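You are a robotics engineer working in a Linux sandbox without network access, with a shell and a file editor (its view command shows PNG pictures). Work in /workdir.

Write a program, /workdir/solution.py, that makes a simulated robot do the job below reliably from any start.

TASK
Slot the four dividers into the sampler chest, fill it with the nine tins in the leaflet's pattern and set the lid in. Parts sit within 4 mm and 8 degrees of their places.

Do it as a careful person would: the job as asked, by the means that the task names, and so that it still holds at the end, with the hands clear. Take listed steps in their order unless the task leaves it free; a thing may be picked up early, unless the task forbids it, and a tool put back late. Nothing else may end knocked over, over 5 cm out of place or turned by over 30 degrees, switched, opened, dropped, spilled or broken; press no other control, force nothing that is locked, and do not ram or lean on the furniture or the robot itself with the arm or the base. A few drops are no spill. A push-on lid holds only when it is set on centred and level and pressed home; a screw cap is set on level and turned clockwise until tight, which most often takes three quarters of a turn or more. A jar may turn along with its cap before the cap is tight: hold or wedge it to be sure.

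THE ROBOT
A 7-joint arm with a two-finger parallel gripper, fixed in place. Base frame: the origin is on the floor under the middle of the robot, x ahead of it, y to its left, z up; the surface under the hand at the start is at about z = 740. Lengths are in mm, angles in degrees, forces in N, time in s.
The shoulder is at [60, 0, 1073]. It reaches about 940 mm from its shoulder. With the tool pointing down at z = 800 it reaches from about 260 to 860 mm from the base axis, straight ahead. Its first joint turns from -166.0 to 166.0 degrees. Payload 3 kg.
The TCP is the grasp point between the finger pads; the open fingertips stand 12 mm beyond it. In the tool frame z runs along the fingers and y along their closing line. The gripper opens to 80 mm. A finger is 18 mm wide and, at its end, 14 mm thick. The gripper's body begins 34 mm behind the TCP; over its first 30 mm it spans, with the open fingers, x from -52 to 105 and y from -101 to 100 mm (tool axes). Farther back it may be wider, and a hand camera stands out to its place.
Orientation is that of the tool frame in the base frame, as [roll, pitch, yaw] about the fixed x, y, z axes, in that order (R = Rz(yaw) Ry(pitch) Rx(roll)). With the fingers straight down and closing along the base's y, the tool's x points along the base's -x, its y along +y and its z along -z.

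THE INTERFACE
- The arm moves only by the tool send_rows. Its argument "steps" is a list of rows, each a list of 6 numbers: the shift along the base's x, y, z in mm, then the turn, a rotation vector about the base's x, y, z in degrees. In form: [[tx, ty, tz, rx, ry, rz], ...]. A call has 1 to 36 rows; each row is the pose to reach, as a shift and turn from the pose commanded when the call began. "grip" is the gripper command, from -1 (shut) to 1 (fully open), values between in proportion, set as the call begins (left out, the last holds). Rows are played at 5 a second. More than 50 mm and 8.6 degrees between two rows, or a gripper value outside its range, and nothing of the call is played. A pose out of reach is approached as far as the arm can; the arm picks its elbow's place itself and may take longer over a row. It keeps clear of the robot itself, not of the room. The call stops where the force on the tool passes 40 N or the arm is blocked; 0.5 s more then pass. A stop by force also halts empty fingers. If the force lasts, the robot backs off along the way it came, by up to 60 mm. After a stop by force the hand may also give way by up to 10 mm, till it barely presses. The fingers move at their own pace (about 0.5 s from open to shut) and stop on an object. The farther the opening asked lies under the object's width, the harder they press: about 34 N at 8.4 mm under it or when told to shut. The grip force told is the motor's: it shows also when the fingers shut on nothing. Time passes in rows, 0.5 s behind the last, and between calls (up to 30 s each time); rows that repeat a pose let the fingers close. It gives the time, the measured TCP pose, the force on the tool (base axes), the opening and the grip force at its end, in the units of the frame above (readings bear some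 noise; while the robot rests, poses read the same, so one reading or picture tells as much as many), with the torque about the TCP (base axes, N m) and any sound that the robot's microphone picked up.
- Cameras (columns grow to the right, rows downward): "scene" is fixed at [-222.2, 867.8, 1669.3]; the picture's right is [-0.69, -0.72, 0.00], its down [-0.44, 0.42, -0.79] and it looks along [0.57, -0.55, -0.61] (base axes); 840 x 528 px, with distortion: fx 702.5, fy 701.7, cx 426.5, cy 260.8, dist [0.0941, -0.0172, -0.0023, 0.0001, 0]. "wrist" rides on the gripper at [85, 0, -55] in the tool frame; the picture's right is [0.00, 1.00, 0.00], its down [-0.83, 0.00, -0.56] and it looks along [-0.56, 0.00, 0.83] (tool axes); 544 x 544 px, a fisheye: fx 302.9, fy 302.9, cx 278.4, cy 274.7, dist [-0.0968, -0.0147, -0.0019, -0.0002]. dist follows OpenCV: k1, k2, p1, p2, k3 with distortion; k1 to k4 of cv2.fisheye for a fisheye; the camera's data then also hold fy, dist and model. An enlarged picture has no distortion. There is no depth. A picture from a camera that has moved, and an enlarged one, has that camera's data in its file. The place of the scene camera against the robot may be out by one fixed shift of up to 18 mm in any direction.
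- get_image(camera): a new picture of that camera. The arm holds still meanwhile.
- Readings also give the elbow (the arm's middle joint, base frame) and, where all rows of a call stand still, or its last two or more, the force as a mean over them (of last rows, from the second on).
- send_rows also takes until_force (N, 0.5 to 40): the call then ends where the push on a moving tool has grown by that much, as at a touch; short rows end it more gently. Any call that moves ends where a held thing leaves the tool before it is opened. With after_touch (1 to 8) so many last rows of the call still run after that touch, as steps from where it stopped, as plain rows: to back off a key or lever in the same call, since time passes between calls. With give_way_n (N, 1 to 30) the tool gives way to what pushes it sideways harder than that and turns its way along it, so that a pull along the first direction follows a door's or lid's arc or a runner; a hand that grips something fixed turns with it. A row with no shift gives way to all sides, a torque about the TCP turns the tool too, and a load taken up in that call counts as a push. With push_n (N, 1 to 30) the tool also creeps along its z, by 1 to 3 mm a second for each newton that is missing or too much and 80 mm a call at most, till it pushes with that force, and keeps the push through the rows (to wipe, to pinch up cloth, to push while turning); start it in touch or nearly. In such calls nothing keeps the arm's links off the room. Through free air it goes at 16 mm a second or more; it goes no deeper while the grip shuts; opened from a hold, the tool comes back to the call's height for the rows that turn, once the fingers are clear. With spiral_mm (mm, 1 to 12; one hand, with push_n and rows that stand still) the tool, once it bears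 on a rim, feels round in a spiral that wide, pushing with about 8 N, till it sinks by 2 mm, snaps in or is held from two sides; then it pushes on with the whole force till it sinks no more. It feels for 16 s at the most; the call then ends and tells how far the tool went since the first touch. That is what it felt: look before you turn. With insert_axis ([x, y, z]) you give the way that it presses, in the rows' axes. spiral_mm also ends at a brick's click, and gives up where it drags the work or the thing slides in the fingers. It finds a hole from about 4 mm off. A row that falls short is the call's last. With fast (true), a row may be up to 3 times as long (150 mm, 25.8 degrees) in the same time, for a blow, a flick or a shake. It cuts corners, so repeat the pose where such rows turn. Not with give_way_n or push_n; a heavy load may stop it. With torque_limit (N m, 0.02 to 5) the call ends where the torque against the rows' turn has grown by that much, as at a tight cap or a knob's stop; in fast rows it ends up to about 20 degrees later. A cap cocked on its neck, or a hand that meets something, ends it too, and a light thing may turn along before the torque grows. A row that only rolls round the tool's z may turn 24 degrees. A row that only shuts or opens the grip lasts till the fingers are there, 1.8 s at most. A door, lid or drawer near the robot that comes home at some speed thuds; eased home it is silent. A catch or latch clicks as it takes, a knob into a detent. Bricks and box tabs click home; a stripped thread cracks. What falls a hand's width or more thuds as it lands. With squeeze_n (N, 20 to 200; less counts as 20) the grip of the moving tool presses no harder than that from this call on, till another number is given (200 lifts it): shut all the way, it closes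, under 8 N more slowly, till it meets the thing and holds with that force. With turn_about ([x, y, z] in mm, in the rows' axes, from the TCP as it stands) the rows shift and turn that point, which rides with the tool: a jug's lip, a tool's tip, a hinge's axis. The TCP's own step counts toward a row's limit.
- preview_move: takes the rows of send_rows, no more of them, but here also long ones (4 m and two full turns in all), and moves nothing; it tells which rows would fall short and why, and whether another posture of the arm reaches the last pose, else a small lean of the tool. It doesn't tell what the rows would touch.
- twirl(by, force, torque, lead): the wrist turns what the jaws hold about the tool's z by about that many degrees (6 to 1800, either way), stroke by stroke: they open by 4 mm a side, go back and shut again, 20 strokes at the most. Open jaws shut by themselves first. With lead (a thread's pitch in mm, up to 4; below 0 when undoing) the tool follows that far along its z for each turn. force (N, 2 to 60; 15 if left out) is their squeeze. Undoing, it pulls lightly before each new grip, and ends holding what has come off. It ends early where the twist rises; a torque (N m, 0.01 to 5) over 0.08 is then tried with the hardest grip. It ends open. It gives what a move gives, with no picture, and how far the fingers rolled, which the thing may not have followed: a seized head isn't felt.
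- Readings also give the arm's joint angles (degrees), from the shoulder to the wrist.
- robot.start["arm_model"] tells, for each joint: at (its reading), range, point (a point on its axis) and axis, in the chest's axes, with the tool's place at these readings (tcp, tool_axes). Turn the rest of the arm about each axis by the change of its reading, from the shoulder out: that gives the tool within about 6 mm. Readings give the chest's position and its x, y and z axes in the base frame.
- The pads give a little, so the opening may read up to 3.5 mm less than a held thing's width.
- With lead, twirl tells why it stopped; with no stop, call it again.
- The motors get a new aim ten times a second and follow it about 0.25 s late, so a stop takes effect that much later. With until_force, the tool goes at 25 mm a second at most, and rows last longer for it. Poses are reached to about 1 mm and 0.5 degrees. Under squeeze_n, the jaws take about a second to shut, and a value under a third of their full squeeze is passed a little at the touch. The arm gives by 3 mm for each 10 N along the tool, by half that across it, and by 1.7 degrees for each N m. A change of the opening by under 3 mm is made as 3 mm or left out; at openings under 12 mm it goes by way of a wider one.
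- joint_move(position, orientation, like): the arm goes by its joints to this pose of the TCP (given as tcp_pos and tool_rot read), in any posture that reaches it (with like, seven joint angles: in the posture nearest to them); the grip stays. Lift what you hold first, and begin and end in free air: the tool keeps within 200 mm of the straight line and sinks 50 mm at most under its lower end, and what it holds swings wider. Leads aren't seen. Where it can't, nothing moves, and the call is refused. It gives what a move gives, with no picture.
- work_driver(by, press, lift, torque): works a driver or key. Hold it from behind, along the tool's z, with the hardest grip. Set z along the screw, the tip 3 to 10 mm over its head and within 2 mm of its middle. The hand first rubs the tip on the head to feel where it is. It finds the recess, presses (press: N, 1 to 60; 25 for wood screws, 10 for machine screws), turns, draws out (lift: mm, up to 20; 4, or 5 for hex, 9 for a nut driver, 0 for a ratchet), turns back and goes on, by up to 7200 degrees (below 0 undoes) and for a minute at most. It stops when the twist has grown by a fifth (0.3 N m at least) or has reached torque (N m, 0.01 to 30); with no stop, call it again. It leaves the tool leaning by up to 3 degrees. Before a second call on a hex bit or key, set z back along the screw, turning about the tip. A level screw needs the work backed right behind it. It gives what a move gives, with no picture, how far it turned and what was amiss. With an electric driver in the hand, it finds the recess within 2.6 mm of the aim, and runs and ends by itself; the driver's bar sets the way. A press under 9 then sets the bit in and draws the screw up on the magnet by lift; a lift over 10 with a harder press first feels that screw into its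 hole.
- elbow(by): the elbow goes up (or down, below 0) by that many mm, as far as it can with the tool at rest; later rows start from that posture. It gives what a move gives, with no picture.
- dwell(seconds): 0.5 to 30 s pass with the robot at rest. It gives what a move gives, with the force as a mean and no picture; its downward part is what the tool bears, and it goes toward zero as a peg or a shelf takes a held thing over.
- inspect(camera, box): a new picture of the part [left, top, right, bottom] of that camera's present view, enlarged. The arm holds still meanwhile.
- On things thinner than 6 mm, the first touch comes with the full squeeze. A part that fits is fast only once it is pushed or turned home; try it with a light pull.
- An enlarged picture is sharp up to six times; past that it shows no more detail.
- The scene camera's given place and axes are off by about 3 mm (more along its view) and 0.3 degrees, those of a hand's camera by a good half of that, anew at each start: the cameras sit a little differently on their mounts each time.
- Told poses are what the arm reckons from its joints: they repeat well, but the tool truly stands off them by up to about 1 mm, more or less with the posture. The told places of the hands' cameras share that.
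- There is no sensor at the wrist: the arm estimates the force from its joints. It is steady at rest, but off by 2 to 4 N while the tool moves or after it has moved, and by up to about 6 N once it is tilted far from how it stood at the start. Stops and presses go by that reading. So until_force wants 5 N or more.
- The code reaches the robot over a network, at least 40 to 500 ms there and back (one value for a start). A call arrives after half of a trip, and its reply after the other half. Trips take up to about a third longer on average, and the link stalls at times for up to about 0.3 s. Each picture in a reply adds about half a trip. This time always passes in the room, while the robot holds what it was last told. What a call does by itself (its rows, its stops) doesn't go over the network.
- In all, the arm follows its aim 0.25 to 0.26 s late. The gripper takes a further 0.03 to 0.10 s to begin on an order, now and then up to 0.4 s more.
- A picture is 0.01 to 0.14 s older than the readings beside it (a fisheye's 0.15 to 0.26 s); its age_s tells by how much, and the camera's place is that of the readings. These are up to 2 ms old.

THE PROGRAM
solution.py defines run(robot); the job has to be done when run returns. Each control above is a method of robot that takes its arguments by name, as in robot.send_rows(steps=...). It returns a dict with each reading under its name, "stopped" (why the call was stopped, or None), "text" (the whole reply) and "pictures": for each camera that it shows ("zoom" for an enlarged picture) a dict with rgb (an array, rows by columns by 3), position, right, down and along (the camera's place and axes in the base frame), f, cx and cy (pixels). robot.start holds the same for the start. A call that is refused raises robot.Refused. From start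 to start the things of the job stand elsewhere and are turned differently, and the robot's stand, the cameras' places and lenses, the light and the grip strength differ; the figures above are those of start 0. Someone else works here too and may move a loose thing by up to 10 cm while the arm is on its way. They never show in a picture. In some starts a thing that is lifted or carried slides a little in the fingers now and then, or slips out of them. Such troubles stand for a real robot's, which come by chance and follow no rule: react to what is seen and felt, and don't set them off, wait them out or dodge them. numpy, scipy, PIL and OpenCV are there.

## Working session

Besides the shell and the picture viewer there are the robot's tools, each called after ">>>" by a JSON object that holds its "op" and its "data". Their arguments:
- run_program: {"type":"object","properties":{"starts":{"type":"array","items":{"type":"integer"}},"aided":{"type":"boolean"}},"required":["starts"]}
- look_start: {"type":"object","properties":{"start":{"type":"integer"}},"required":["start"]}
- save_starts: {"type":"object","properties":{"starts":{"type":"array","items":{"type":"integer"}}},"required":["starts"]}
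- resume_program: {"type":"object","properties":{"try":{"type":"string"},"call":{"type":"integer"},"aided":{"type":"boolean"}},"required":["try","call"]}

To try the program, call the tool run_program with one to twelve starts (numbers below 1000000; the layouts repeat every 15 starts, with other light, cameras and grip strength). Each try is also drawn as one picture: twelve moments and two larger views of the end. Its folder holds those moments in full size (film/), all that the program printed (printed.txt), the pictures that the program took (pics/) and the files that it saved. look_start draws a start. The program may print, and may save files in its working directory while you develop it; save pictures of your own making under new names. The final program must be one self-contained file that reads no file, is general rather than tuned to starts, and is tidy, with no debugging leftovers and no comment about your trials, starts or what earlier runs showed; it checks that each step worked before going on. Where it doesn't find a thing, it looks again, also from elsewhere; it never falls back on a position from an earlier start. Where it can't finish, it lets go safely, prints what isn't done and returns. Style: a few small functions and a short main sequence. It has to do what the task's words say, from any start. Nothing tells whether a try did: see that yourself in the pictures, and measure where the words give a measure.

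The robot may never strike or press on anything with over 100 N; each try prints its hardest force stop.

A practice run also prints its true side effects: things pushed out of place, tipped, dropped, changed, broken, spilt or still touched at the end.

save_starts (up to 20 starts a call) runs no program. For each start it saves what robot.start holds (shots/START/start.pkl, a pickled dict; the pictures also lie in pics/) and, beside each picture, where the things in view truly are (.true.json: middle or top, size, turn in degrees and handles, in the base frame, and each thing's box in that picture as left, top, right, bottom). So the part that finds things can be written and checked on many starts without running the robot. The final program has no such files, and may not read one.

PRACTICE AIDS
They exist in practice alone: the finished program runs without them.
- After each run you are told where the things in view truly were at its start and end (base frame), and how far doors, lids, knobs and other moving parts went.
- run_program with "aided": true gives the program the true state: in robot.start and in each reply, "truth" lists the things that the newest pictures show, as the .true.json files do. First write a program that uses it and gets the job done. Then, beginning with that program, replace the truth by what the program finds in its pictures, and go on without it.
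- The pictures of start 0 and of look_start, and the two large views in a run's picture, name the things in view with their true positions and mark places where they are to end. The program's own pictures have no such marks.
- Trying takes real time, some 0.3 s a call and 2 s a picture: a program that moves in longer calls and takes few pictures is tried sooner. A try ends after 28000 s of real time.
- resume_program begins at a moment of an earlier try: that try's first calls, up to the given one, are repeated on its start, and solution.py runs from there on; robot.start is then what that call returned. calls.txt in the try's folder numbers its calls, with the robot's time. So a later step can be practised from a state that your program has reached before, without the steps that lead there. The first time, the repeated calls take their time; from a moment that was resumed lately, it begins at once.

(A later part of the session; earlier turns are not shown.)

>>> {"op": "run_program", "data": {"starts": [33,36,31,40,30,34], "aided": true}}

```text
start 33: the program ran to its end; ended at 560 s after 291 calls; force stops 0; side effects: none; picture: runs/008_start33/film.png
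truly, at the start (base frame, mm): sampler chest middle [417.0, 472.0, 776.0], turned -45.0 degrees; long divider middle [146.0, 612.0, 774.0], turned -16.0 degrees; short divider middle [124.0, 535.0, 774.0], turned -16.0 degrees; long divider middle [157.0, 651.0, 774.0], turned -16.0 degrees; short divider middle [135.0, 573.0, 774.0], turned -16.0 degrees; sampler tin middle [792.0, 351.0, 769.0], turned 69.0 degrees; sampler tin middle [644.0, 466.0, 769.0], turned 137.0 degrees; sampler tin middle [536.0, 281.0, 769.0], turned -41.0 degrees; sampler tin middle [687.0, 275.0, 769.0], turned 81.0 degrees; sampler tin middle [485.0, 330.0, 769.0], turned 34.0 degrees; sampler tin middle [488.0, 144.0, 769.0], turned 95.0 degrees; sampler tin middle [550.0, 385.0, 769.0], turned -94.0 degrees; sampler tin middle [267.0, 454.0, 769.0], turned 130.0 degrees; sampler tin middle [523.0, 563.0, 769.0], turned -107.0 degrees; chest lid middle [293.0, 742.0, 755.0], turned 141.0 degrees; divider stand middle [140.0, 593.0, 751.0], turned -16.0 degrees
truly, at the end (base frame, mm): sampler chest middle [417.0, 472.0, 776.0], turned -45.0 degrees; long divider middle [433.0, 489.0, 771.0], turned -45.0 degrees; short divider middle [396.0, 492.0, 771.0], turned -135.0 degrees; long divider middle [400.0, 456.0, 771.0], turned -45.0 degrees; short divider middle [437.0, 452.0, 771.0], turned -135.0 degrees; sampler tin middle [423.0, 399.0, 774.0], turned 135.0 degrees; sampler tin middle [458.0, 431.0, 774.0], turned 135.0 degrees; sampler tin middle [491.0, 466.0, 774.0], turned 135.0 degrees; sampler tin middle [377.0, 512.0, 774.0], turned 135.0 degrees; sampler tin middle [417.0, 472.0, 774.0], turned -45.0 degrees; sampler tin middle [449.0, 505.0, 774.0], turned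 135.0 degrees; sampler tin middle [343.0, 479.0, 774.0], turned -45.0 degrees; sampler tin middle [384.0, 440.0, 774.0], turned 135.0 degrees; sampler tin middle [411.0, 546.0, 774.0], turned -45.0 degrees; chest lid middle [292.0, 742.0, 755.0], turned 142.0 degrees; divider stand middle [139.0, 590.0, 751.0], turned -16.0 degrees
short divider: the short divider left the fingers
yellow tin: the yellow tin is not where it stood
lid: the lid is not where it stood
lid: the lid left the fingers
Not finished: the lid could not be put in; 13 of 14 parts are in.

start 36: the program ran to its end; ended at 480 s after 254 calls; force stops 0; side effects: none; picture: runs/008_start36/film.png
truly, at the start (base frame, mm): sampler chest middle [601.0, -383.0, 776.0], turned 123.0 degrees; long divider middle [737.0, -133.0, 774.0], turned -106.0 degrees; short divider middle [661.0, -110.0, 774.0], turned -106.0 degrees; long divider middle [776.0, -144.0, 774.0], turned -106.0 degrees; short divider middle [699.0, -122.0, 774.0], turned -106.0 degrees; sampler tin middle [474.0, -243.0, 769.0], turned -163.0 degrees; sampler tin middle [577.0, -181.0, 769.0], turned -117.0 degrees; sampler tin middle [402.0, -318.0, 769.0], turned -36.0 degrees; sampler tin middle [218.0, -546.0, 769.0], turned 96.0 degrees; sampler tin middle [605.0, -680.0, 769.0], turned 156.0 degrees; sampler tin middle [321.0, -470.0, 769.0], turned 16.0 degrees; sampler tin middle [410.0, -426.0, 769.0], turned -135.0 degrees; sampler tin middle [299.0, -582.0, 769.0], turned -165.0 degrees; sampler tin middle [448.0, -643.0, 769.0], turned -42.0 degrees; chest lid middle [856.0, -280.0, 755.0], turned -44.0 degrees; divider stand middle [718.0, -127.0, 751.0], turned -106.0 degrees
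truly, at the end (base frame, mm): sampler chest middle [602.0, -386.0, 776.0], turned 122.0 degrees; long divider middle [621.0, -373.0, 771.0], turned 122.0 degrees; short divider middle [586.0, -362.0, 771.0], turned -148.0 degrees; long divider middle [582.0, -398.0, 771.0], turned 122.0 degrees; short divider middle [617.0, -410.0, 771.0], turned -148.0 degrees; sampler tin middle [602.0, -386.0, 774.0], turned -58.0 degrees; sampler tin middle [562.0, -411.0, 774.0], turned -58.0 degrees; sampler tin middle [672.0, -410.0, 774.0], turned -58.0 degrees; sampler tin middle [572.0, -337.0, 774.0], turned 122.0 degrees; sampler tin middle [592.0, -461.0, 774.0], turned 122.0 degrees; sampler tin middle [631.0, -435.0, 774.0], turned -58.0 degrees; sampler tin middle [531.0, -361.0, 774.0], turned 122.0 degrees; sampler tin middle [640.0, -361.0, 774.0], turned -59.0 degrees; sampler tin middle [611.0, -313.0, 774.0], turned -58.0 degrees; chest lid middle [856.0, -280.0, 755.0], turned -44.0 degrees; leaflet middle [880.0, -575.0, 873.0], turned -136.0 degrees
yellow tin: the yellow tin is not where it stood
yellow tin: the yellow tin does not sit at its height
Not finished: the yellow tin could not be put in; 12 of 14 parts are in.

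start 31: the program ran to its end; ended at 574 s after 262 calls; force stops 0; side effects: none; picture: runs/008_start31/film.png
truly, at the start (base frame, mm): sampler chest middle [535.0, 615.0, 776.0], turned -149.0 degrees; long divider middle [204.0, 700.0, 774.0], turned -35.0 degrees; short divider middle [158.0, 634.0, 774.0], turned -35.0 degrees; long divider middle [227.0, 733.0, 774.0], turned -35.0 degrees; short divider middle [181.0, 667.0, 774.0], turned -35.0 degrees; sampler tin middle [708.0, 370.0, 769.0], turned -23.0 degrees; sampler tin middle [628.0, 315.0, 769.0], turned -134.0 degrees; sampler tin middle [605.0, 435.0, 769.0], turned 95.0 degrees; sampler tin middle [661.0, 479.0, 769.0], turned 131.0 degrees; sampler tin middle [484.0, 299.0, 769.0], turned 20.0 degrees; sampler tin middle [757.0, 497.0, 769.0], turned -52.0 degrees; sampler tin middle [411.0, 403.0, 769.0], turned -139.0 degrees; sampler tin middle [566.0, 230.0, 769.0], turned 174.0 degrees; sampler tin middle [363.0, 530.0, 769.0], turned 20.0 degrees; chest lid middle [380.0, 803.0, 755.0], turned 179.0 degrees; divider stand middle [193.0, 683.0, 751.0], turned -35.0 degrees
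truly, at the end (base frame, mm): sampler chest middle [534.0, 616.0, 776.0], turned -149.0 degrees; long divider middle [522.0, 636.0, 771.0], turned -149.0 degrees; short divider middle [510.0, 602.0, 771.0], turned -59.0 degrees; long divider middle [546.0, 596.0, 771.0], turned -149.0 degrees; short divider middle [558.0, 631.0, 771.0], turned -59.0 degrees; sampler tin middle [708.0, 370.0, 769.0], turned -23.0 degrees; sampler tin middle [485.0, 587.0, 774.0], turned -149.0 degrees; sampler tin middle [510.0, 548.0, 774.0], turned 31.0 degrees; sampler tin middle [582.0, 645.0, 774.0], turned 31.0 degrees; sampler tin middle [534.0, 618.0, 774.0], turned 32.0 degrees; sampler tin middle [756.0, 498.0, 769.0], turned -51.0 degrees; sampler tin middle [559.0, 687.0, 774.0], turned 31.0 degrees; sampler tin middle [511.0, 656.0, 774.0], turned -149.0 degrees; sampler tin middle [461.0, 628.0, 774.0], turned 31.0 degrees; chest lid middle [380.0, 803.0, 755.0], turned 179.0 degrees; samples carton middle [1043.0, 492.0, 805.0], turned -48.0 degrees
red tin: the chest is not where it stood
red tin: the chest is not where it stood
Not finished: the red tin could not be put in; 11 of 14 parts are in.

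start 40: the program ran to its end; ended at 476 s after 287 calls; force stops 0; side effects: none; picture: runs/008_start40/film.png
truly, at the start (base frame, mm): sampler chest middle [459.0, 534.0, 776.0], turned -132.0 degrees; long divider middle [168.0, 657.0, 774.0], turned -14.0 degrees; short divider middle [148.0, 580.0, 774.0], turned -14.0 degrees; long divider middle [178.0, 696.0, 774.0], turned -14.0 degrees; short divider middle [158.0, 618.0, 774.0], turned -14.0 degrees; sampler tin middle [599.0, 620.0, 769.0], turned -154.0 degrees; sampler tin middle [716.0, 368.0, 769.0], turned -87.0 degrees; sampler tin middle [781.0, 264.0, 769.0], turned 2.0 degrees; sampler tin middle [498.0, 277.0, 769.0], turned 87.0 degrees; sampler tin middle [357.0, 374.0, 769.0], turned 117.0 degrees; sampler tin middle [577.0, 214.0, 769.0], turned 134.0 degrees; sampler tin middle [611.0, 486.0, 769.0], turned 113.0 degrees; sampler tin middle [676.0, 138.0, 769.0], turned 152.0 degrees; sampler tin middle [428.0, 343.0, 769.0], turned -136.0 degrees; chest lid middle [360.0, 759.0, 755.0], turned -165.0 degrees
truly, at the end (base frame, mm): sampler chest middle [463.0, 535.0, 776.0], turned -132.0 degrees; long divider middle [480.0, 519.0, 771.0], turned -132.0 degrees; short divider middle [482.0, 556.0, 771.0], turned -42.0 degrees; long divider middle [446.0, 551.0, 771.0], turned -132.0 degrees; short divider middle [443.0, 514.0, 771.0], turned -42.0 degrees; sampler tin middle [599.0, 620.0, 769.0], turned -154.0 degrees; sampler tin middle [499.0, 503.0, 774.0], turned 48.0 degrees; sampler tin middle [459.0, 461.0, 774.0], turned 47.0 degrees; sampler tin middle [501.0, 369.0, 769.0], turned 99.0 degrees; sampler tin middle [535.0, 545.0, 774.0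], turned -132.0 degrees; sampler tin middle [424.0, 493.0, 774.0], turned -132.0 degrees; sampler tin middle [468.0, 608.0, 774.0], turned 48.0 degrees; sampler tin middle [501.0, 576.0, 774.0], turned -133.0 degrees; sampler tin middle [463.0, 534.0, 774.0], turned -132.0 degrees; chest lid middle [360.0, 759.0, 755.0], turned -165.0 degrees; leaflet middle [692.0, 763.0, 873.0], turned -45.0 degrees
green tin: the fingers shut to 0.0 mm on the green tin
red tin: the red tin left the fingers
red tin: the red tin catches on its way in
Not finished: the red tin could not be put in; 11 of 14 parts are in.

start 30: the program ran to its end; ended at 500 s after 255 calls; force stops 0; side effects: none; picture: runs/008_start30/film.png
truly, at the start (base frame, mm): sampler chest middle [590.0, 199.0, 776.0], turned -82.0 degrees; long divider middle [538.0, 430.0, 774.0], turned -92.0 degrees; short divider middle [458.0, 433.0, 774.0], turned -92.0 degrees; long divider middle [578.0, 429.0, 774.0], turned -92.0 degrees; short divider middle [498.0, 432.0, 774.0], turned -92.0 degrees; sampler tin middle [768.0, 95.0, 769.0], turned -6.0 degrees; sampler tin middle [451.0, -35.0, 769.0], turned 129.0 degrees; sampler tin middle [575.0, -282.0, 769.0], turned -25.0 degrees; sampler tin middle [581.0, -113.0, 769.0], turned -23.0 degrees; sampler tin middle [657.0, -43.0, 769.0], turned -166.0 degrees; sampler tin middle [552.0, -199.0, 769.0], turned -74.0 degrees; sampler tin middle [688.0, -269.0, 769.0], turned -114.0 degrees; sampler tin middle [565.0, 37.0, 769.0], turned -142.0 degrees; sampler tin middle [749.0, -122.0, 769.0], turned -150.0 degrees; chest lid middle [725.0, 471.0, 755.0], turned -47.0 degrees; divider stand middle [518.0, 431.0, 751.0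], turned -92.0 degrees
truly, at the end (base frame, mm): sampler chest middle [590.0, 200.0, 776.0], turned -82.0 degrees; long divider middle [613.0, 203.0, 771.0], turned -82.0 degrees; short divider middle [586.0, 227.0, 771.0], turned -172.0 degrees; long divider middle [567.0, 197.0, 771.0], turned -82.0 degrees; short divider middle [594.0, 172.0, 771.0], turned -172.0 degrees; sampler tin middle [552.0, 139.0, 774.0], turned 98.0 degrees; sampler tin middle [544.0, 193.0, 774.0], turned 97.0 degrees; sampler tin middle [537.0, 249.0, 774.0], turned 97.0 degrees; sampler tin middle [636.0, 206.0, 774.0], turned -83.0 degrees; sampler tin middle [589.0, 199.0, 774.0], turned -83.0 degrees; sampler tin middle [584.0, 256.0, 774.0], turned 97.0 degrees; sampler tin middle [644.0, 149.0, 774.0], turned -82.0 degrees; sampler tin middle [599.0, 143.0, 774.0], turned -82.0 degrees; sampler tin middle [630.0, 263.0, 774.0], turned -84.0 degrees; chest lid middle [589.0, 200.0, 820.0], turned -82.0 degrees; divider stand middle [518.0, 431.0, 751.0], turned -91.0 degrees
The chest is assembled.

start 34: the program ran to its end; ended at 331 s after 160 calls; force stops 0; side effects: none; picture: runs/008_start34/film.png
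truly, at the start (base frame, mm): sampler chest middle [391.0, 502.0, 776.0], turned -40.0 degrees; long divider middle [95.0, 661.0, 774.0], turned -36.0 degrees; short divider middle [48.0, 596.0, 774.0], turned -36.0 degrees; long divider middle [119.0, 693.0, 774.0], turned -36.0 degrees; short divider middle [72.0, 628.0, 774.0], turned -36.0 degrees; sampler tin middle [587.0, 470.0, 769.0], turned 171.0 degrees; sampler tin middle [331.0, 363.0, 769.0], turned 117.0 degrees; sampler tin middle [744.0, 328.0, 769.0], turned 120.0 degrees; sampler tin middle [535.0, 405.0, 769.0], turned 166.0 degrees; sampler tin middle [657.0, 419.0, 769.0], turned -180.0 degrees; sampler tin middle [515.0, 210.0, 769.0], turned -16.0 degrees; sampler tin middle [230.0, 453.0, 769.0], turned 29.0 degrees; sampler tin middle [687.0, 163.0, 769.0], turned 19.0 degrees; sampler tin middle [482.0, 665.0, 769.0], turned -107.0 degrees; chest lid middle [272.0, 755.0, 755.0], turned 82.0 degrees
truly, at the end (base frame, mm): sampler chest middle [390.0, 503.0, 776.0], turned -40.0 degrees; long divider middle [405.0, 521.0, 771.0], turned -39.0 degrees; short divider middle [368.0, 521.0, 771.0], turned -130.0 degrees; long divider middle [375.0, 485.0, 771.0], turned -40.0 degrees; short divider middle [412.0, 485.0, 771.0], turned -129.0 degrees; sampler tin middle [587.0, 470.0, 769.0], turned 171.0 degrees; sampler tin middle [331.0, 363.0, 769.0], turned 117.0 degrees; sampler tin middle [463.0, 502.0, 774.0], turned 140.0 degrees; sampler tin middle [535.0, 405.0, 769.0], turned 166.0 degrees; sampler tin middle [376.0, 576.0, 774.0], turned 140.0 degrees; sampler tin middle [420.0, 538.0, 774.0], turned -39.0 degrees; sampler tin middle [230.0, 453.0, 769.0], turned 29.0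 degrees; sampler tin middle [702.0, 183.0, 769.0], turned 32.0 degrees; sampler tin middle [482.0, 665.0, 769.0], turned -107.0 degrees; chest lid middle [272.0, 755.0, 755.0], turned 82.0 degrees; samples carton middle [937.0, 456.0, 805.0], turned -48.0 degrees
red tin: the fingers shut to 0.0 mm on the red tin
red tin: the red tin left the fingers
Not finished: the red tin could not be put in; 7 of 14 parts are in.
```

```bash
cd /workdir/runs && for s in 33 36; do echo "=== $s"; grep -n "MISHAP" 008_start$s/trace.txt; done; echo; grep -n -B22 -A3 "MISHAP" 008_start33/trace.txt | cut -c1-230 | head -150
```

```text
=== 33
126:  pick_up MISHAP the short divider left the fingers
239:  locate MISHAP the yellow tin is not where it stood
240:  pick_up MISHAP the yellow tin is not where it stood
594:  locate MISHAP the lid is not where it stood
595:  pick_up MISHAP the lid is not where it stood
622:  pick_up MISHAP the lid left the fingers
624:  install MISHAP the lid could not be put in
=== 36
452:  locate MISHAP the yellow tin is not where it stood
453:  pick_up MISHAP the yellow tin is not where it stood
502:  install MISHAP the yellow tin could not be put in

104-    fit = [400.61 455.49 832.09 -44.76   0.2    0.2 ] 0.20
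105-    hold [ -0.29   0.05  43.4  179.94  -0.1   -0.1 ]
106-  #44 t84.9 1rows {} -> [399.2, 456.8, 865.0] [-179.7, 0.3, -44.8] F [-0.2, -0.4, 1.1] gap 3.0  
107-  #45 t91.1 27rows {'until_force': 10} -> [399.2, 457.1, 788.4] [-179.7, 0.2, -44.7] F [-0.1, -1.3, 5.5] gap 3.0  
108-  #46 t92.3 1rows {'grip': -0.65} -> [399.0, 457.2, 786.7] [180.0, 0.3, -44.7] F [1.0, -0.6, 1.5] gap 14.0  
109-  #47 t93.9 4rows {} -> [398.7, 456.6, 843.7] [-179.9, 0.2, -44.7] F [-0.1, -0.7, -0.5] gap 14.0  
110-press_home long divider [399.45 456.45 745.   -44.51   0.     0.  ]
111-  #48 t95.2 1rows {'grip': -1} -> [399.4, 455.9, 844.1] [180.0, 0.2, -44.7] F [-0.1, -0.4, -0.3] gap 0.0  
112-  #49 t99.0 15rows {'until_force': 10} -> [400.0, 456.3, 810.3] [180.0, 0.2, -44.7] F [0.6, -1.0, 1.7] gap 0.0 stopped in row 15: TOUCH 
113-  #50 t100.6 4rows {} -> [399.5, 455.6, 858.2] [180.0, 0.2, -44.7] F [-1.4, -1.2, 0.4] gap 0.0  
114-    press_home = 1.30
115-install short divider [-28.25   0.     5.    90.     0.     0.  ]
116-pick_up short divider[126.74 533.09 748.   -15.7    0.     0.  ] [  0.   0.  44. 180.   0.   0.]
117-  #51 t103.5 10rows {'grip': -0.475} -> [126.3, 533.3, 843.5] [-179.9, -0.3, -15.5] F [1.1, -1.6, 2.2] gap 21.0  
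118-  #52 inspect [213, 86, 346, 412]
119-    match = [122.55 534.78 748.   -15.7    0.     0.  ] 0.85
120-    fit = [122.63 534.75 748.   -15.76   0.     0.  ] 0.91
121-    locate = [122.63 534.75 748.   -15.76   0.     0.  ]
122-  #53 t105.1 1rows {} -> [121.5, 534.8, 831.7] [-179.9, -0.2, -15.5] F [0.3, -1.2, 2.2] gap 21.0  
123-  #54 t107.5 8rows {'until_force': 10} -> [122.3, 535.2, 791.9] [-179.9, -0.2, -15.5] F [0.2, -2.2, 2.8] gap 21.0  
124-  #55 t108.8 1rows {'grip': -1.0} -> [122.5, 535.1, 792.0] [-179.9, -0.2, -15.5] F [0.4, -2.1, 2.8] gap 3.0  
125-  #56 t110.3 6rows {} -> [122.7, 534.3, 848.0] [179.8, 0.1, -15.6] F [0.2, -0.6, -0.4] gap 0.0 stopped in row 5: the held thing left the tool; the commanded pose is now the measured one 
126:  pick_up MISHAP the short divider left the fingers
127-survey
128-  #57 t115.0 19rows {'grip': 1} -> [529.2, 224.0, 1150.4] [-179.9, 0.2, -139.6] F [-1.0, 0.4, 0.6] gap 79.9  
129-  #58 get_image 
--
217-  #92 t181.4 1rows {} -> [435.4, 453.1, 866.4] [-180.0, 0.0, -134.5] F [0.0, -1.2, 1.3] gap 3.0  
218-  #93 t187.6 27rows {'until_force': 10} -> [435.5, 453.0, 788.9] [-180.0, 0.0, -134.5] F [-0.3, -0.7, 5.2] gap 3.0  
219-  #94 t189.2 1rows {'grip': -0.65} -> [435.4, 453.0, 788.9] [-180.0, 0.0, -134.5] F [-0.2, -0.4, 1.7] gap 14.0  
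220-  #95 t190.8 4rows {} -> [435.3, 452.0, 842.2] [-180.0, 0.0, -134.5] F [-0.8, -1.1, 0.3] gap 14.0  
221-press_home short divider [ 436.09  453.01  745.   -134.65    0.      0.  ]
222-  #96 t192.1 1rows {'grip': -1} -> [435.7, 453.4, 842.2] [-180.0, 0.0, -134.5] F [-1.1, -1.2, 1.1] gap 0.0  
223-  #97 t195.8 14rows {'until_force': 10} -> [436.2, 453.9, 810.3] [-180.0, 0.0, -134.5] F [0.4, -0.8, 2.3] gap 0.0 stopped in row 14: TOUCH 
224-  #98 t197.4 4rows {} -> [436.0, 453.0, 858.2] [-180.0, 0.0, -134.5] F [0.8, -0.1, 0.7] gap 0.0  
225-    press_home = 1.30
226-install yellow tin [-56.5  46.5   5.    0.    0.    0. ]
227-pick_up yellow tin[523.15 562.94 740.    90.     0.     0.  ] [  0.   0.  50. -90.   0.   0.]
228-  #99 t200.0 8rows {'grip': 0.7} -> [522.9, 562.3, 843.2] [-179.8, -0.4, -180.0] F [1.0, -1.6, -0.4] gap 67.9  
229-  #100 inspect [164, 180, 396, 365]
230-    match = [523.2  564.38 740.    75.     0.     0.  ] 0.88
231-    fit = [523.17 564.15 740.    73.67   0.     0.  ] 0.75
232-    locate = [523.17 564.15 740.    73.67   0.     0.  ]
233-    pick_up = False
234-pick_up yellow tin[523.17 564.15 740.    73.67   0.     0.  ] [ 0.  0. 50.  0.  0.  0.]
235-  #101 t203.6 11rows {'grip': 0.44999999999999996} -> [523.0, 564.0, 844.1] [-179.9, -0.2, -105.9] F [-0.4, -1.0, 2.1] gap 57.8  
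236-  #102 inspect [173, 170, 385, 369]
237-    match = [504.56 589.34 740.    73.67   0.     0.  ] 0.23
238-    fit = [503.99 588.74 740.    73.94   0.     0.  ] 0.26
239:  locate MISHAP the yellow tin is not where it stood
240:  pick_up MISHAP the yellow tin is not where it stood
241-survey
242-  #103 t208.0 15rows {'grip': 1} -> [528.6, 223.9, 1150.0] [179.9, -0.2, -139.1] F [0.4, -0.5, 0.7] gap 79.9  
243-  #104 get_image 
--
572-  #264 get_image 
573-    fit = [415.55 470.23 740.   -44.62   0.     0.  ] 0.54
574-  #265 t507.6 4rows {} -> [422.9, 397.8, 881.8] [-179.9, 30.0, -44.4] F [-0.2, -0.6, 0.0] gap 40.0  
575-check_hold
576-  #266 inspect [157, 380, 399, 417]
577-    fit = [418.5  400.21 834.   135.64 -10.42  -0.1 ] 0.26
578-    hold [  0.41   0.16  50.1   -0.08 -29.9   -0.  ]
579-  #267 t509.2 1rows {} -> [422.7, 397.4, 872.1] [-179.9, 30.0, -44.8] F [-0.7, 0.8, 0.0] gap 40.0  
580-  #268 t512.4 12rows {'until_force': 10} -> [423.0, 397.6, 837.8] [-179.9, 30.0, -44.8] F [-1.6, -1.9, 0.8] gap 40.0  
581-  #269 t513.6 1rows {'grip': 0.2749999999999999} -> [422.9, 397.7, 837.7] [-179.9, 30.0, -44.8] F [-1.5, -1.8, 1.5] gap 51.0  
582-  #270 t515.1 3rows {} -> [423.0, 397.2, 876.7] [-179.9, 30.0, -44.8] F [-0.6, -1.3, -0.7] gap 51.0  
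583-press_home yellow tin [423.11 397.44 745.   135.38   0.     0.  ]
584-  #271 t516.6 1rows {'grip': -1} -> [421.7, 399.2, 876.4] [-179.9, 30.0, -44.8] F [-0.1, -1.0, 0.1] gap 0.0  
585-  #272 t521.9 22rows {'until_force': 10} -> [421.9, 399.2, 817.3] [-179.9, 30.0, -44.8] F [-0.2, -1.1, 1.0] gap 0.0 stopped in row 22: TOUCH 
586-  #273 t523.5 4rows {} -> [421.5, 399.3, 870.3] [-179.9, 30.0, -44.8] F [-0.8, -1.8, 0.5] gap 0.0  
587-    press_home = -0.59
588-install lid [ 0.  0. 66.  0.  0.  0.]
589-pick_up lid[291.98 740.67 740.   141.24   0.     0.  ] [  0.   0.  22. -60.   0.   0.]
590-  #274 t527.0 13rows {'grip': 0.07499999999999996} -> [291.2, 740.6, 844.1] [179.8, 0.0, -98.8] F [1.5, -0.4, 1.8] gap 42.6  
591-  #275 get_image 
592-    match = [292.05 741.39 740.   141.24   0.     0.  ] 0.56
593-    fit = [291.4  740.71 740.   141.25   0.     0.  ] 0.37
594:  locate MISHAP the lid is not where it stood
595:  pick_up MISHAP the lid is not where it stood
596-survey
597-  #276 t532.9 22rows {'grip': 1} -> [528.6, 224.3, 1150.2] [180.0, 0.1, -139.1] F [1.0, -1.9, 0.7] gap 79.6  
598-  #277 get_image 
--
600-  #279 get_image 
601-  #280 t539.0 9rows {'grip': 1} -> [249.5, 484.4, 1150.2] [179.7, 0.1, -111.2] F [0.0, -0.3, 1.1] gap 79.6  
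602-  #281 get_image 
603-  #282 t541.9 8rows {'grip': 1} -> [64.0, 600.1, 1150.0] [179.9, 0.1, -105.5] F [-0.8, -0.6, 0.9] gap 79.6  
604-  #283 get_image 
605-    match = [415.7  470.18 740.   135.6    0.     0.  ] 0.67
606-    fit = [415.85 470.59 740.   135.39   0.     0.  ] 0.50
607-    fit = [598.56 642.6  740.   -46.06   0.     0.  ] 0.80
608-    match = [291.63 739.97 740.   141.6    0.     0.  ] 0.52
609-    fit = [291.62 739.41 740.   141.14   0.     0.  ] 0.40
610-    pattern ['yellow', 'red', 'green', 'red', 'yellow', 'red', 'green', 'red', 'yellow'] 
611-      lid[291.62 739.41 740.   141.14   0.     0.  ]
612-pick_up lid[291.62 739.41 740.   141.14   0.     0.  ] [  0.   0.  22. -60.   0.   0.]
613-  #284 t548.5 13rows {'grip': 0.07499999999999996} -> [292.2, 738.7, 843.6] [179.9, 0.0, -98.8] F [0.6, -0.2, 0.8] gap 42.6  
614-  #285 get_image 
615-    match = [291.53 741.54 740.   141.14   0.     0.  ] 0.56
616-    fit = [291.45 740.42 740.   141.32   0.     0.  ] 0.60
617-    locate = [291.45 740.42 740.   141.32   0.     0.  ]
618-  #286 t550.2 1rows {} -> [291.7, 740.3, 832.7] [179.9, 0.0, -98.8] F [0.6, -0.8, 1.6] gap 42.6  
619-  #287 t554.0 15rows {'until_force': 10} -> [291.7, 740.1, 761.7] [179.9, 0.0, -98.9] F [0.8, 0.1, 1.7] gap 42.6  
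620-  #288 t555.6 1rows {'grip': -1.0} -> [291.6, 740.2, 762.0] [179.9, 0.0, -98.9] F [0.5, 0.2, 2.0] gap 24.4  
621-  #289 t557.5 7rows {} -> [291.3, 740.4, 822.4] [179.9, 0.0, -98.8] F [-0.5, -1.0, 1.1] gap 0.0 stopped in row 5: the held thing left the tool; the commanded pose is now the measured one 
622:  pick_up MISHAP the lid left the fingers
623-  #290 t558.8 2rows {} -> [291.6, 740.1, 843.6] [179.9, 0.0, -98.8] F [-1.0, -0.9, 1.1] gap 0.0  
624:  install MISHAP the lid could not be put in
625-  #291 t560.2 3rows {} -> [291.0, 740.3, 883.9] [179.9, 0.0, -98.8] F [0.8, -0.4, 0.7] gap 0.0  
```

```bash
cd /workdir/runs && sed -n 440,505p 008_start36/trace.txt | cut -c1-200; for s in 31 40 34; do echo "=== $s"; grep -n "MISHAP" 008_start$s/trace.txt; done
```

```text
  #223 t413.8 2rows {} -> [562.3, -410.6, 857.2] [179.9, 11.3, -147.9] F [-1.1, 1.9, -0.4] gap 61.1  
press_home red tin [ 562.19 -410.62  745.    121.96    0.      0.  ]
  #224 t415.3 1rows {'grip': -1} -> [567.8, -407.3, 857.5] [179.9, 11.4, -147.9] F [-1.5, 1.8, -0.1] gap 0.0  
  #225 t419.4 16rows {'until_force': 10} -> [568.3, -407.3, 817.1] [179.9, 11.3, -147.9] F [-1.6, 3.1, 0.7] gap 0.0 stopped in row 16: TOUCH 
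  #226 t420.8 3rows {} -> [567.7, -407.2, 859.9] [179.9, 11.3, -147.9] F [-1.1, 3.3, 0.7] gap 0.0  
    press_home = 0.57
install yellow tin [ 56.5 -46.5   5.    0.    0.    0. ]
pick_up yellow tin[ 602.57 -681.28  740.    168.      0.      0.  ] [  0.   0.  50. 180. -45.   0.]
  #227 t423.8 10rows {'grip': 0.44999999999999996} -> [602.1, -681.4, 881.7] [179.7, 44.7, 167.7] F [0.0, 0.7, -0.7] gap 57.7  
  #228 inspect [140, 14, 413, 211]
    match = [ 606.48 -680.01  740.    156.      0.      0.  ] 0.48
    fit = [ 606.75 -680.15  740.    156.64    0.      0.  ] 0.35
  locate MISHAP the yellow tin is not where it stood
  pick_up MISHAP the yellow tin is not where it stood
survey
  #229 t428.1 15rows {'grip': 1} -> [267.1, -476.8, 1150.2] [-179.9, 0.1, 128.4] F [-0.9, 1.4, -0.2] gap 79.6  
  #230 get_image 
  #231 t430.9 8rows {'grip': 1} -> [494.1, -442.7, 1149.9] [-179.9, 0.0, 134.3] F [-0.9, 2.1, 0.7] gap 79.6  
  #232 get_image 
  #233 t434.0 9rows {'grip': 1} -> [536.2, -207.5, 1150.1] [-179.9, -0.2, 156.1] F [-0.4, 2.3, 1.1] gap 79.6  
  #234 get_image 
  #235 t436.8 8rows {'grip': 1} -> [658.9, -26.6, 1150.0] [179.9, 0.1, 162.5] F [1.0, 0.7, 0.9] gap 79.6  
  #236 get_image 
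    match = [ 599.57 -386.47  740.    121.46    0.      0.  ] 0.67
    fit = [ 600.27 -385.94  740.    122.      0.      0.  ] 0.61
    fit = [ 812.58 -507.09  740.   -135.84    0.      0.  ] 0.67
    match = [ 855.37 -281.72  740.    136.46    0.      0.  ] 0.53
    fit = [ 855.5  -282.17  740.    136.21    0.      0.  ] 0.28
    match = [ 603.57 -682.28  740.    162.      0.      0.  ] 0.29
    pattern ['yellow', 'red', 'green', 'red', 'yellow', 'red', 'green', 'red', 'yellow'] 
      lid[ 855.5  -282.17  740.    136.21    0.      0.  ] 
      yellow tin[ 603.57 -682.28  740.    162.      0.      0.  ]
pick_up yellow tin[ 603.57 -682.28  740.    162.      0.      0.  ] [  0.   0.  50. 180. -38.   0.]
  #237 t446.3 25rows {'grip': 0.44999999999999996} -> [604.6, -681.4, 870.0] [-179.9, 38.2, 162.1] F [-1.7, 1.1, -1.3] gap 57.7  
  #238 inspect [139, 40, 410, 245]
    match = [ 606.   -679.85  740.    156.      0.      0.  ] 0.71
    fit = [ 605.84 -679.89  740.    156.33    0.      0.  ] 0.79
    locate = [ 605.84 -679.89  740.    156.33    0.      0.  ]
  #239 t448.1 2rows {} -> [606.2, -680.3, 858.4] [179.7, 38.0, 156.4] F [-0.5, 2.0, -1.1] gap 57.7  
  #240 t452.4 14rows {'until_force': 10} -> [604.9, -680.7, 789.2] [179.7, 38.0, 155.9] F [-0.7, 0.7, -0.7] gap 57.7  
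  #241 t454.1 1rows {'grip': -1.0} -> [604.7, -680.9, 790.0] [179.9, 37.8, 156.0] F [-1.0, 1.0, -1.2] gap 40.0  
  #242 t456.3 7rows {} -> [604.7, -680.6, 881.9] [179.9, 37.7, 156.0] F [-1.0, 1.2, -1.6] gap 40.0  
    pick_up = True
lower_into [ 56.5 -46.5   5.  180.    0.    0. ]
track_chest [ 589.27 -458.69  795.    -58.33  -37.8     0.1 ]
  #243 t459.1 10rows {} -> [600.2, -385.6, 900.6] [-179.7, 37.8, 122.0] F [0.1, 0.5, -1.6] gap 40.0  
  #244 get_image 
    fit = [ 601.74 -386.27  740.    -58.17    0.      0.  ] 0.81
  #245 t461.1 4rows {} -> [590.5, -459.5, 881.8] [179.9, 37.9, 121.6] F [-1.2, 0.7, -0.7] gap 40.0  
check_hold
  #246 inspect [163, 385, 401, 431]
    fit = [ 585.64 -451.03  832.43  121.94   -3.42   -0.02] 0.24
    hold [  0.64   1.38  50.   179.67 -37.8    0.1 ]
  #247 t462.6 1rows {} -> [590.8, -458.9, 871.8] [179.9, 37.9, 121.6] F [-0.3, 1.1, -0.2] gap 40.0  
  #248 t464.8 7rows {'until_force': 10} -> [590.0, -459.2, 852.4] [179.9, 37.9, 121.6] F [-0.8, 0.3, -1.7] gap 40.0  
  #249 t466.0 1rows {'grip': 0.2749999999999999} -> [590.1, -459.0, 852.5] [179.9, 37.9, 121.6] F [-0.9, 0.5, -1.1] gap 51.0  
  #250 t467.6 4rows {} -> [590.1, -458.5, 905.6] [179.9, 37.8, 121.6] F [-0.3, 1.1, -1.6] gap 51.0  
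press_home yellow tin [ 592.03 -458.8   745.    121.83    0.      0.  ]
  #251 t469.1 1rows {'grip': -1} -> [591.6, -458.2, 905.7] [179.9, 37.9, 121.6] F [-0.6, 0.8, -1.2] gap 0.0  
  #252 t476.2 32rows {'until_force': 10} -> [591.4, -458.2, 821.2] [179.8, 36.9, 121.5] F [-1.0, 1.2, 6.0] gap 0.0 stopped in row 32: TOUCH 
  #253 t478.0 5rows {} -> [591.2, -457.5, 882.5] [179.9, 37.4, 121.6] F [-0.7, 2.6, 0.4] gap 0.0  
    press_home = 3.20
  install MISHAP the yellow tin could not be put in
  #254 t479.4 3rows {} -> [591.4, -457.9, 922.2] [179.9, 37.4, 121.6] F [-0.5, 1.7, -1.6] gap 0.0  
=== 31
465:  track_chest MISHAP the chest is not where it stood
466:  lower_into MISHAP the chest is not where it stood
517:  track_chest MISHAP the chest is not where it stood
518:  lower_into MISHAP the chest is not where it stood
524:  install MISHAP the red tin could not be put in
=== 40
269:  pick_up MISHAP the fingers shut to 0.0 mm on the green tin
484:  track_chest MISHAP the red tin left the fingers
485:  lower_into MISHAP the red tin left the fingers
573:  lower_into MISHAP the red tin catches on its way in
579:  install MISHAP the red tin could not be put in
=== 34
288:  pick_up MISHAP the fingers shut to 0.0 mm on the red tin
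332:  track_chest MISHAP the red tin left the fingers
333:  lower_into MISHAP the red tin left the fingers
334:  install MISHAP the red tin could not be put in
```

```bash
cd /workdir/dev && cat ld.py v0.py slides.py; python3 slides.py 008
```

```text
from lib import *
import pickle,glob,time,sys
from v0 import sheet
np.set_printoptions(suppress=True,linewidth=200,precision=2)
class E: pass
def load(run):
    out=[]; truth={}
    for e in pickle.load(open(f'../runs/{run}/log.pkl','rb')):
        if e[0]=='truth': truth[e[1]]=e[2]; continue
        x=E(); _,x.n,x.pic,x.hand,x.mount,x.gap,x.hold,x.load=e; x.run=run
        x.pic['rgb']=cv2.imdecode(x.pic['rgb'],1); x.truth=truth.get(x.n); out.append(x)
    return out
def view(x,mount=None):
    v=View(x.pic,x.hand,x.mount if mount is None else mount)
    for box in finger_boxes(x.gap): v.hide(apply(x.hand,spread(*box,50)))
    return v
def draw(v,model,T,col=(255,0,255),title='',scale=1):
    im=np.ascontiguousarray(np.clip(v.lens['rgb']*(230/np.percentile(v.lens['rgb'],99.5)),0,255).astype(np.uint8))
    im[v.clear==0]//=2
    if scale!=1: im=cv2.resize(im,None,fx=scale,fy=scale)
    if model is not None:
        for u,w in (v.pixels(apply(T,model[:,0]))+.5)*scale-.5: cv2.circle(im,(int(u*4),int(w*4)),3,col,-1,shift=2)
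    cv2.putText(im,title,(5,15),0,.5,(255,255,255)); return im
KINDS={k.name:k for k in [*DIVIDERS.values(),*TINS.values(),COVER]}
import numpy as np, cv2, pickle
from scipy.spatial.transform import Rotation as Rot
from scipy.optimize import least_squares
from scipy.ndimage import gaussian_filter1d
def pose(x=0,y=0,z=0,yaw=0,pitch=0,roll=0):
    T=np.eye(4); T[:3,:3]=Rot.from_euler('ZYX',[yaw,pitch,roll],degrees=True).as_matrix(); T[:3,3]=x,y,z; return T
def apply(T,P): return np.asarray(P,float)@T[:3,:3].T+T[:3,3]
class View:
    def __init__(s,p):
        s.p=p; s.rgb=p['rgb']; s.told=np.eye(4)
        s.told[:3,:3]=Rot.from_matrix(np.array([p['right'],p['down'],p['along']]).T).as_matrix(); s.told[:3,3]=p['position']; s.fix=np.eye(4)
        s.log=np.log(s.rgb.astype(np.float32)+8)
    def project(s,P,fix=None):
        q=apply(np.linalg.inv(s.told@(s.fix if fix is None else fix)),P); p=s.p
        xy=q[...,:2]/np.maximum(q[...,2:],1e-3)
        if p.get('model')=='fisheye':
            r=np.maximum(np.hypot(xy[...,0],xy[...,1]),1e-9); t=np.arctan(r); k=p['dist']
            xy=xy*(t*(1+k[0]*t**2+k[1]*t**4+k[2]*t**6+k[3]*t**8)/r)[...,None]
        elif 'dist' in p:
            k=p['dist'];x,y=xy[...,0],xy[...,1];r2=x*x+y*y;g=1+k[0]*r2+k[1]*r2**2+k[4]*r2**3
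            xy=np.stack([x*g+2*k[2]*x*y+k[3]*(r2+2*x*x),y*g+k[2]*(r2+2*y*y)+2*k[3]*x*y],-1)
        return xy*[p['f'],p.get('fy',p['f'])]+[p['cx'],p['cy']]
    def sample(s,im,uv):
        uv=uv.astype(np.float32); return cv2.remap(im,uv[...,0],uv[...,1],cv2.INTER_LINEAR)
    def ortho(s,T,x,y,res):
        X,Y=np.meshgrid(np.arange(x[0],x[1],res),np.arange(y[0],y[1],res))
        return s.sample(s.rgb,s.project(apply(T,np.stack([X,Y,0*X],-1))))
def outline(a,b,z,sign=1,step=4,trim=6):
    P=[];N=[]
    for s in(-1,1):
        for x in np.arange(-a/2+trim,a/2-trim+.01,step): P.append([x,s*b/2,z]);N.append([0,s*sign,0])
        for y in np.arange(-b/2+trim,b/2-trim+.01,step): P.append([s*a/2,y,z]);N.append([s*sign,0,0])
    return np.array(P,float),np.array(N,float)
def measure(v,T,P,N,reach,ch=(1,0,0)):
    t=np.linspace(-reach,reach,41)
    uv=v.project(apply(T,P[:,None]+t[:,None]*N[:,None]))
    pr=v.sample(v.log,uv)@np.array(ch,np.float32)
    g=-gaussian_filter1d(pr,1.5,axis=1,order=1,mode='nearest')
    k=np.clip(g.argmax(1),1,39); i=np.arange(len(P))
    a,b,c=g[i,k-1],g[i,k],g[i,k+1]
    d=t[k]+np.clip((a-c)/(2*(a-2*b+c)-1e-9),-1,1)*(t[1]-t[0])
    ok=(uv.min((1,2))>1)&(uv.max((1,2))<542)&(k>2)&(k<38)&(b>0.008)
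    p0=v.project(apply(T,P+d[:,None]*N)); tg=v.project(apply(T,P+d[:,None]*N+0.1*np.cross(N,[0,0,1])))-p0
    n=np.c_[tg[:,1],-tg[:,0]]; n/=np.linalg.norm(n,axis=1)[:,None]
    return ok,p0,n,d
def panel(v,T,xr,yr,title='',W=520):
    res=max(xr[1]-xr[0],yr[1]-yr[0])/W
    im=v.ortho(T,xr,yr,res); im=np.ascontiguousarray(np.clip(im*(200/max(np.percentile(im,99),1)),0,255).astype(np.uint8))
    st=1 if res<0.1 else 2 if res<.2 else 5
    for x in range(int(np.ceil(xr[0]/st))*st,int(xr[1]),st):
        u=int(round((x-xr[0])/res)); big=x%(5*st)==0
        cv2.line(im,(u,0),(u,12 if big else 6),(255,255,255))
        if big: cv2.putText(im,str(x),(u-8,24),0,.4,(255,255,255)); im[::4,min(u,im.shape[1]-1)]=(0,255,255)
    for y in range(int(np.ceil(yr[0]/st))*st,int(yr[1]),st):
        u=int(round((y-yr[0])/res)); big=y%(5*st)==0
        cv2.line(im,(0,u),(12 if big else 6,u),(255,255,255))
        if big: cv2.putText(im,str(y),(14,u+4),0,.4,(255,255,255)); im[min(u,im.shape[0]-1),::4]=(0,255,255)
    cv2.putText(im,title,(60,45),0,.5,(255,255,0))
    return im
def sheet(ims,cols=3,out='/tmp/a.png'):
    rows=[ims[i:i+cols] for i in range(0,len(ims),cols)]; w=max(i.shape[1] for i in ims)
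    out_=[]
    for r in rows:
        M=np.zeros((max(i.shape[0] for i in r)+2,(w+2)*cols,3),np.uint8)
        for k,i in enumerate(r): M[:i.shape[0],k*(w+2):k*(w+2)+i.shape[1]]=i
        out_.append(M)
    cv2.imwrite(out,np.vstack(out_)[...,::-1])
from ld import *
import os
NAME=lambda n:'sampler tin' if 'tin' in n else 'chest lid' if n=='lid' else n
for d in sorted(glob.glob(f'../runs/{sys.argv[1]}*')):
    run=os.path.basename(d); last=None; n=0; chest=None
    for x in load(run):
        for t in x.truth or []:
            if t['name']=='sampler chest':
                c=np.r_[t['centre'][:2],t['yaw']]
                if chest is not None and np.abs(c-chest).max()>3: print(run,x.n,'chest moved',chest,c)
                chest=c
        if not x.load: last=None; continue
        k=KINDS[x.load]
        if last is None: h0=x.hold; n+=1; last=np.zeros(4)
        ts=[t for t in x.truth or [] if t['name']==NAME(x.load)]
        if not ts: continue
        t=min(ts,key=lambda t:np.linalg.norm(x.hand[:3,3]-t['centre']))
        e=apply(np.linalg.inv(x.hand),t['centre'])-apply(np.linalg.inv(h0),(0,0,k.size[2]/2))
        e=np.r_[e,t['tilt']]
        if np.abs(e-last).max()>2.3 and np.abs(e).max()<60: print(run,x.n,x.load,'shift in hand',e.round(1)); last=e
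    print(run,n,'holds')
008_start30 14 holds
008_start31 13 holds
008_start33 13 holds
008_start34 7 holds
008_start36 13 holds
008_start40 12 holds
```

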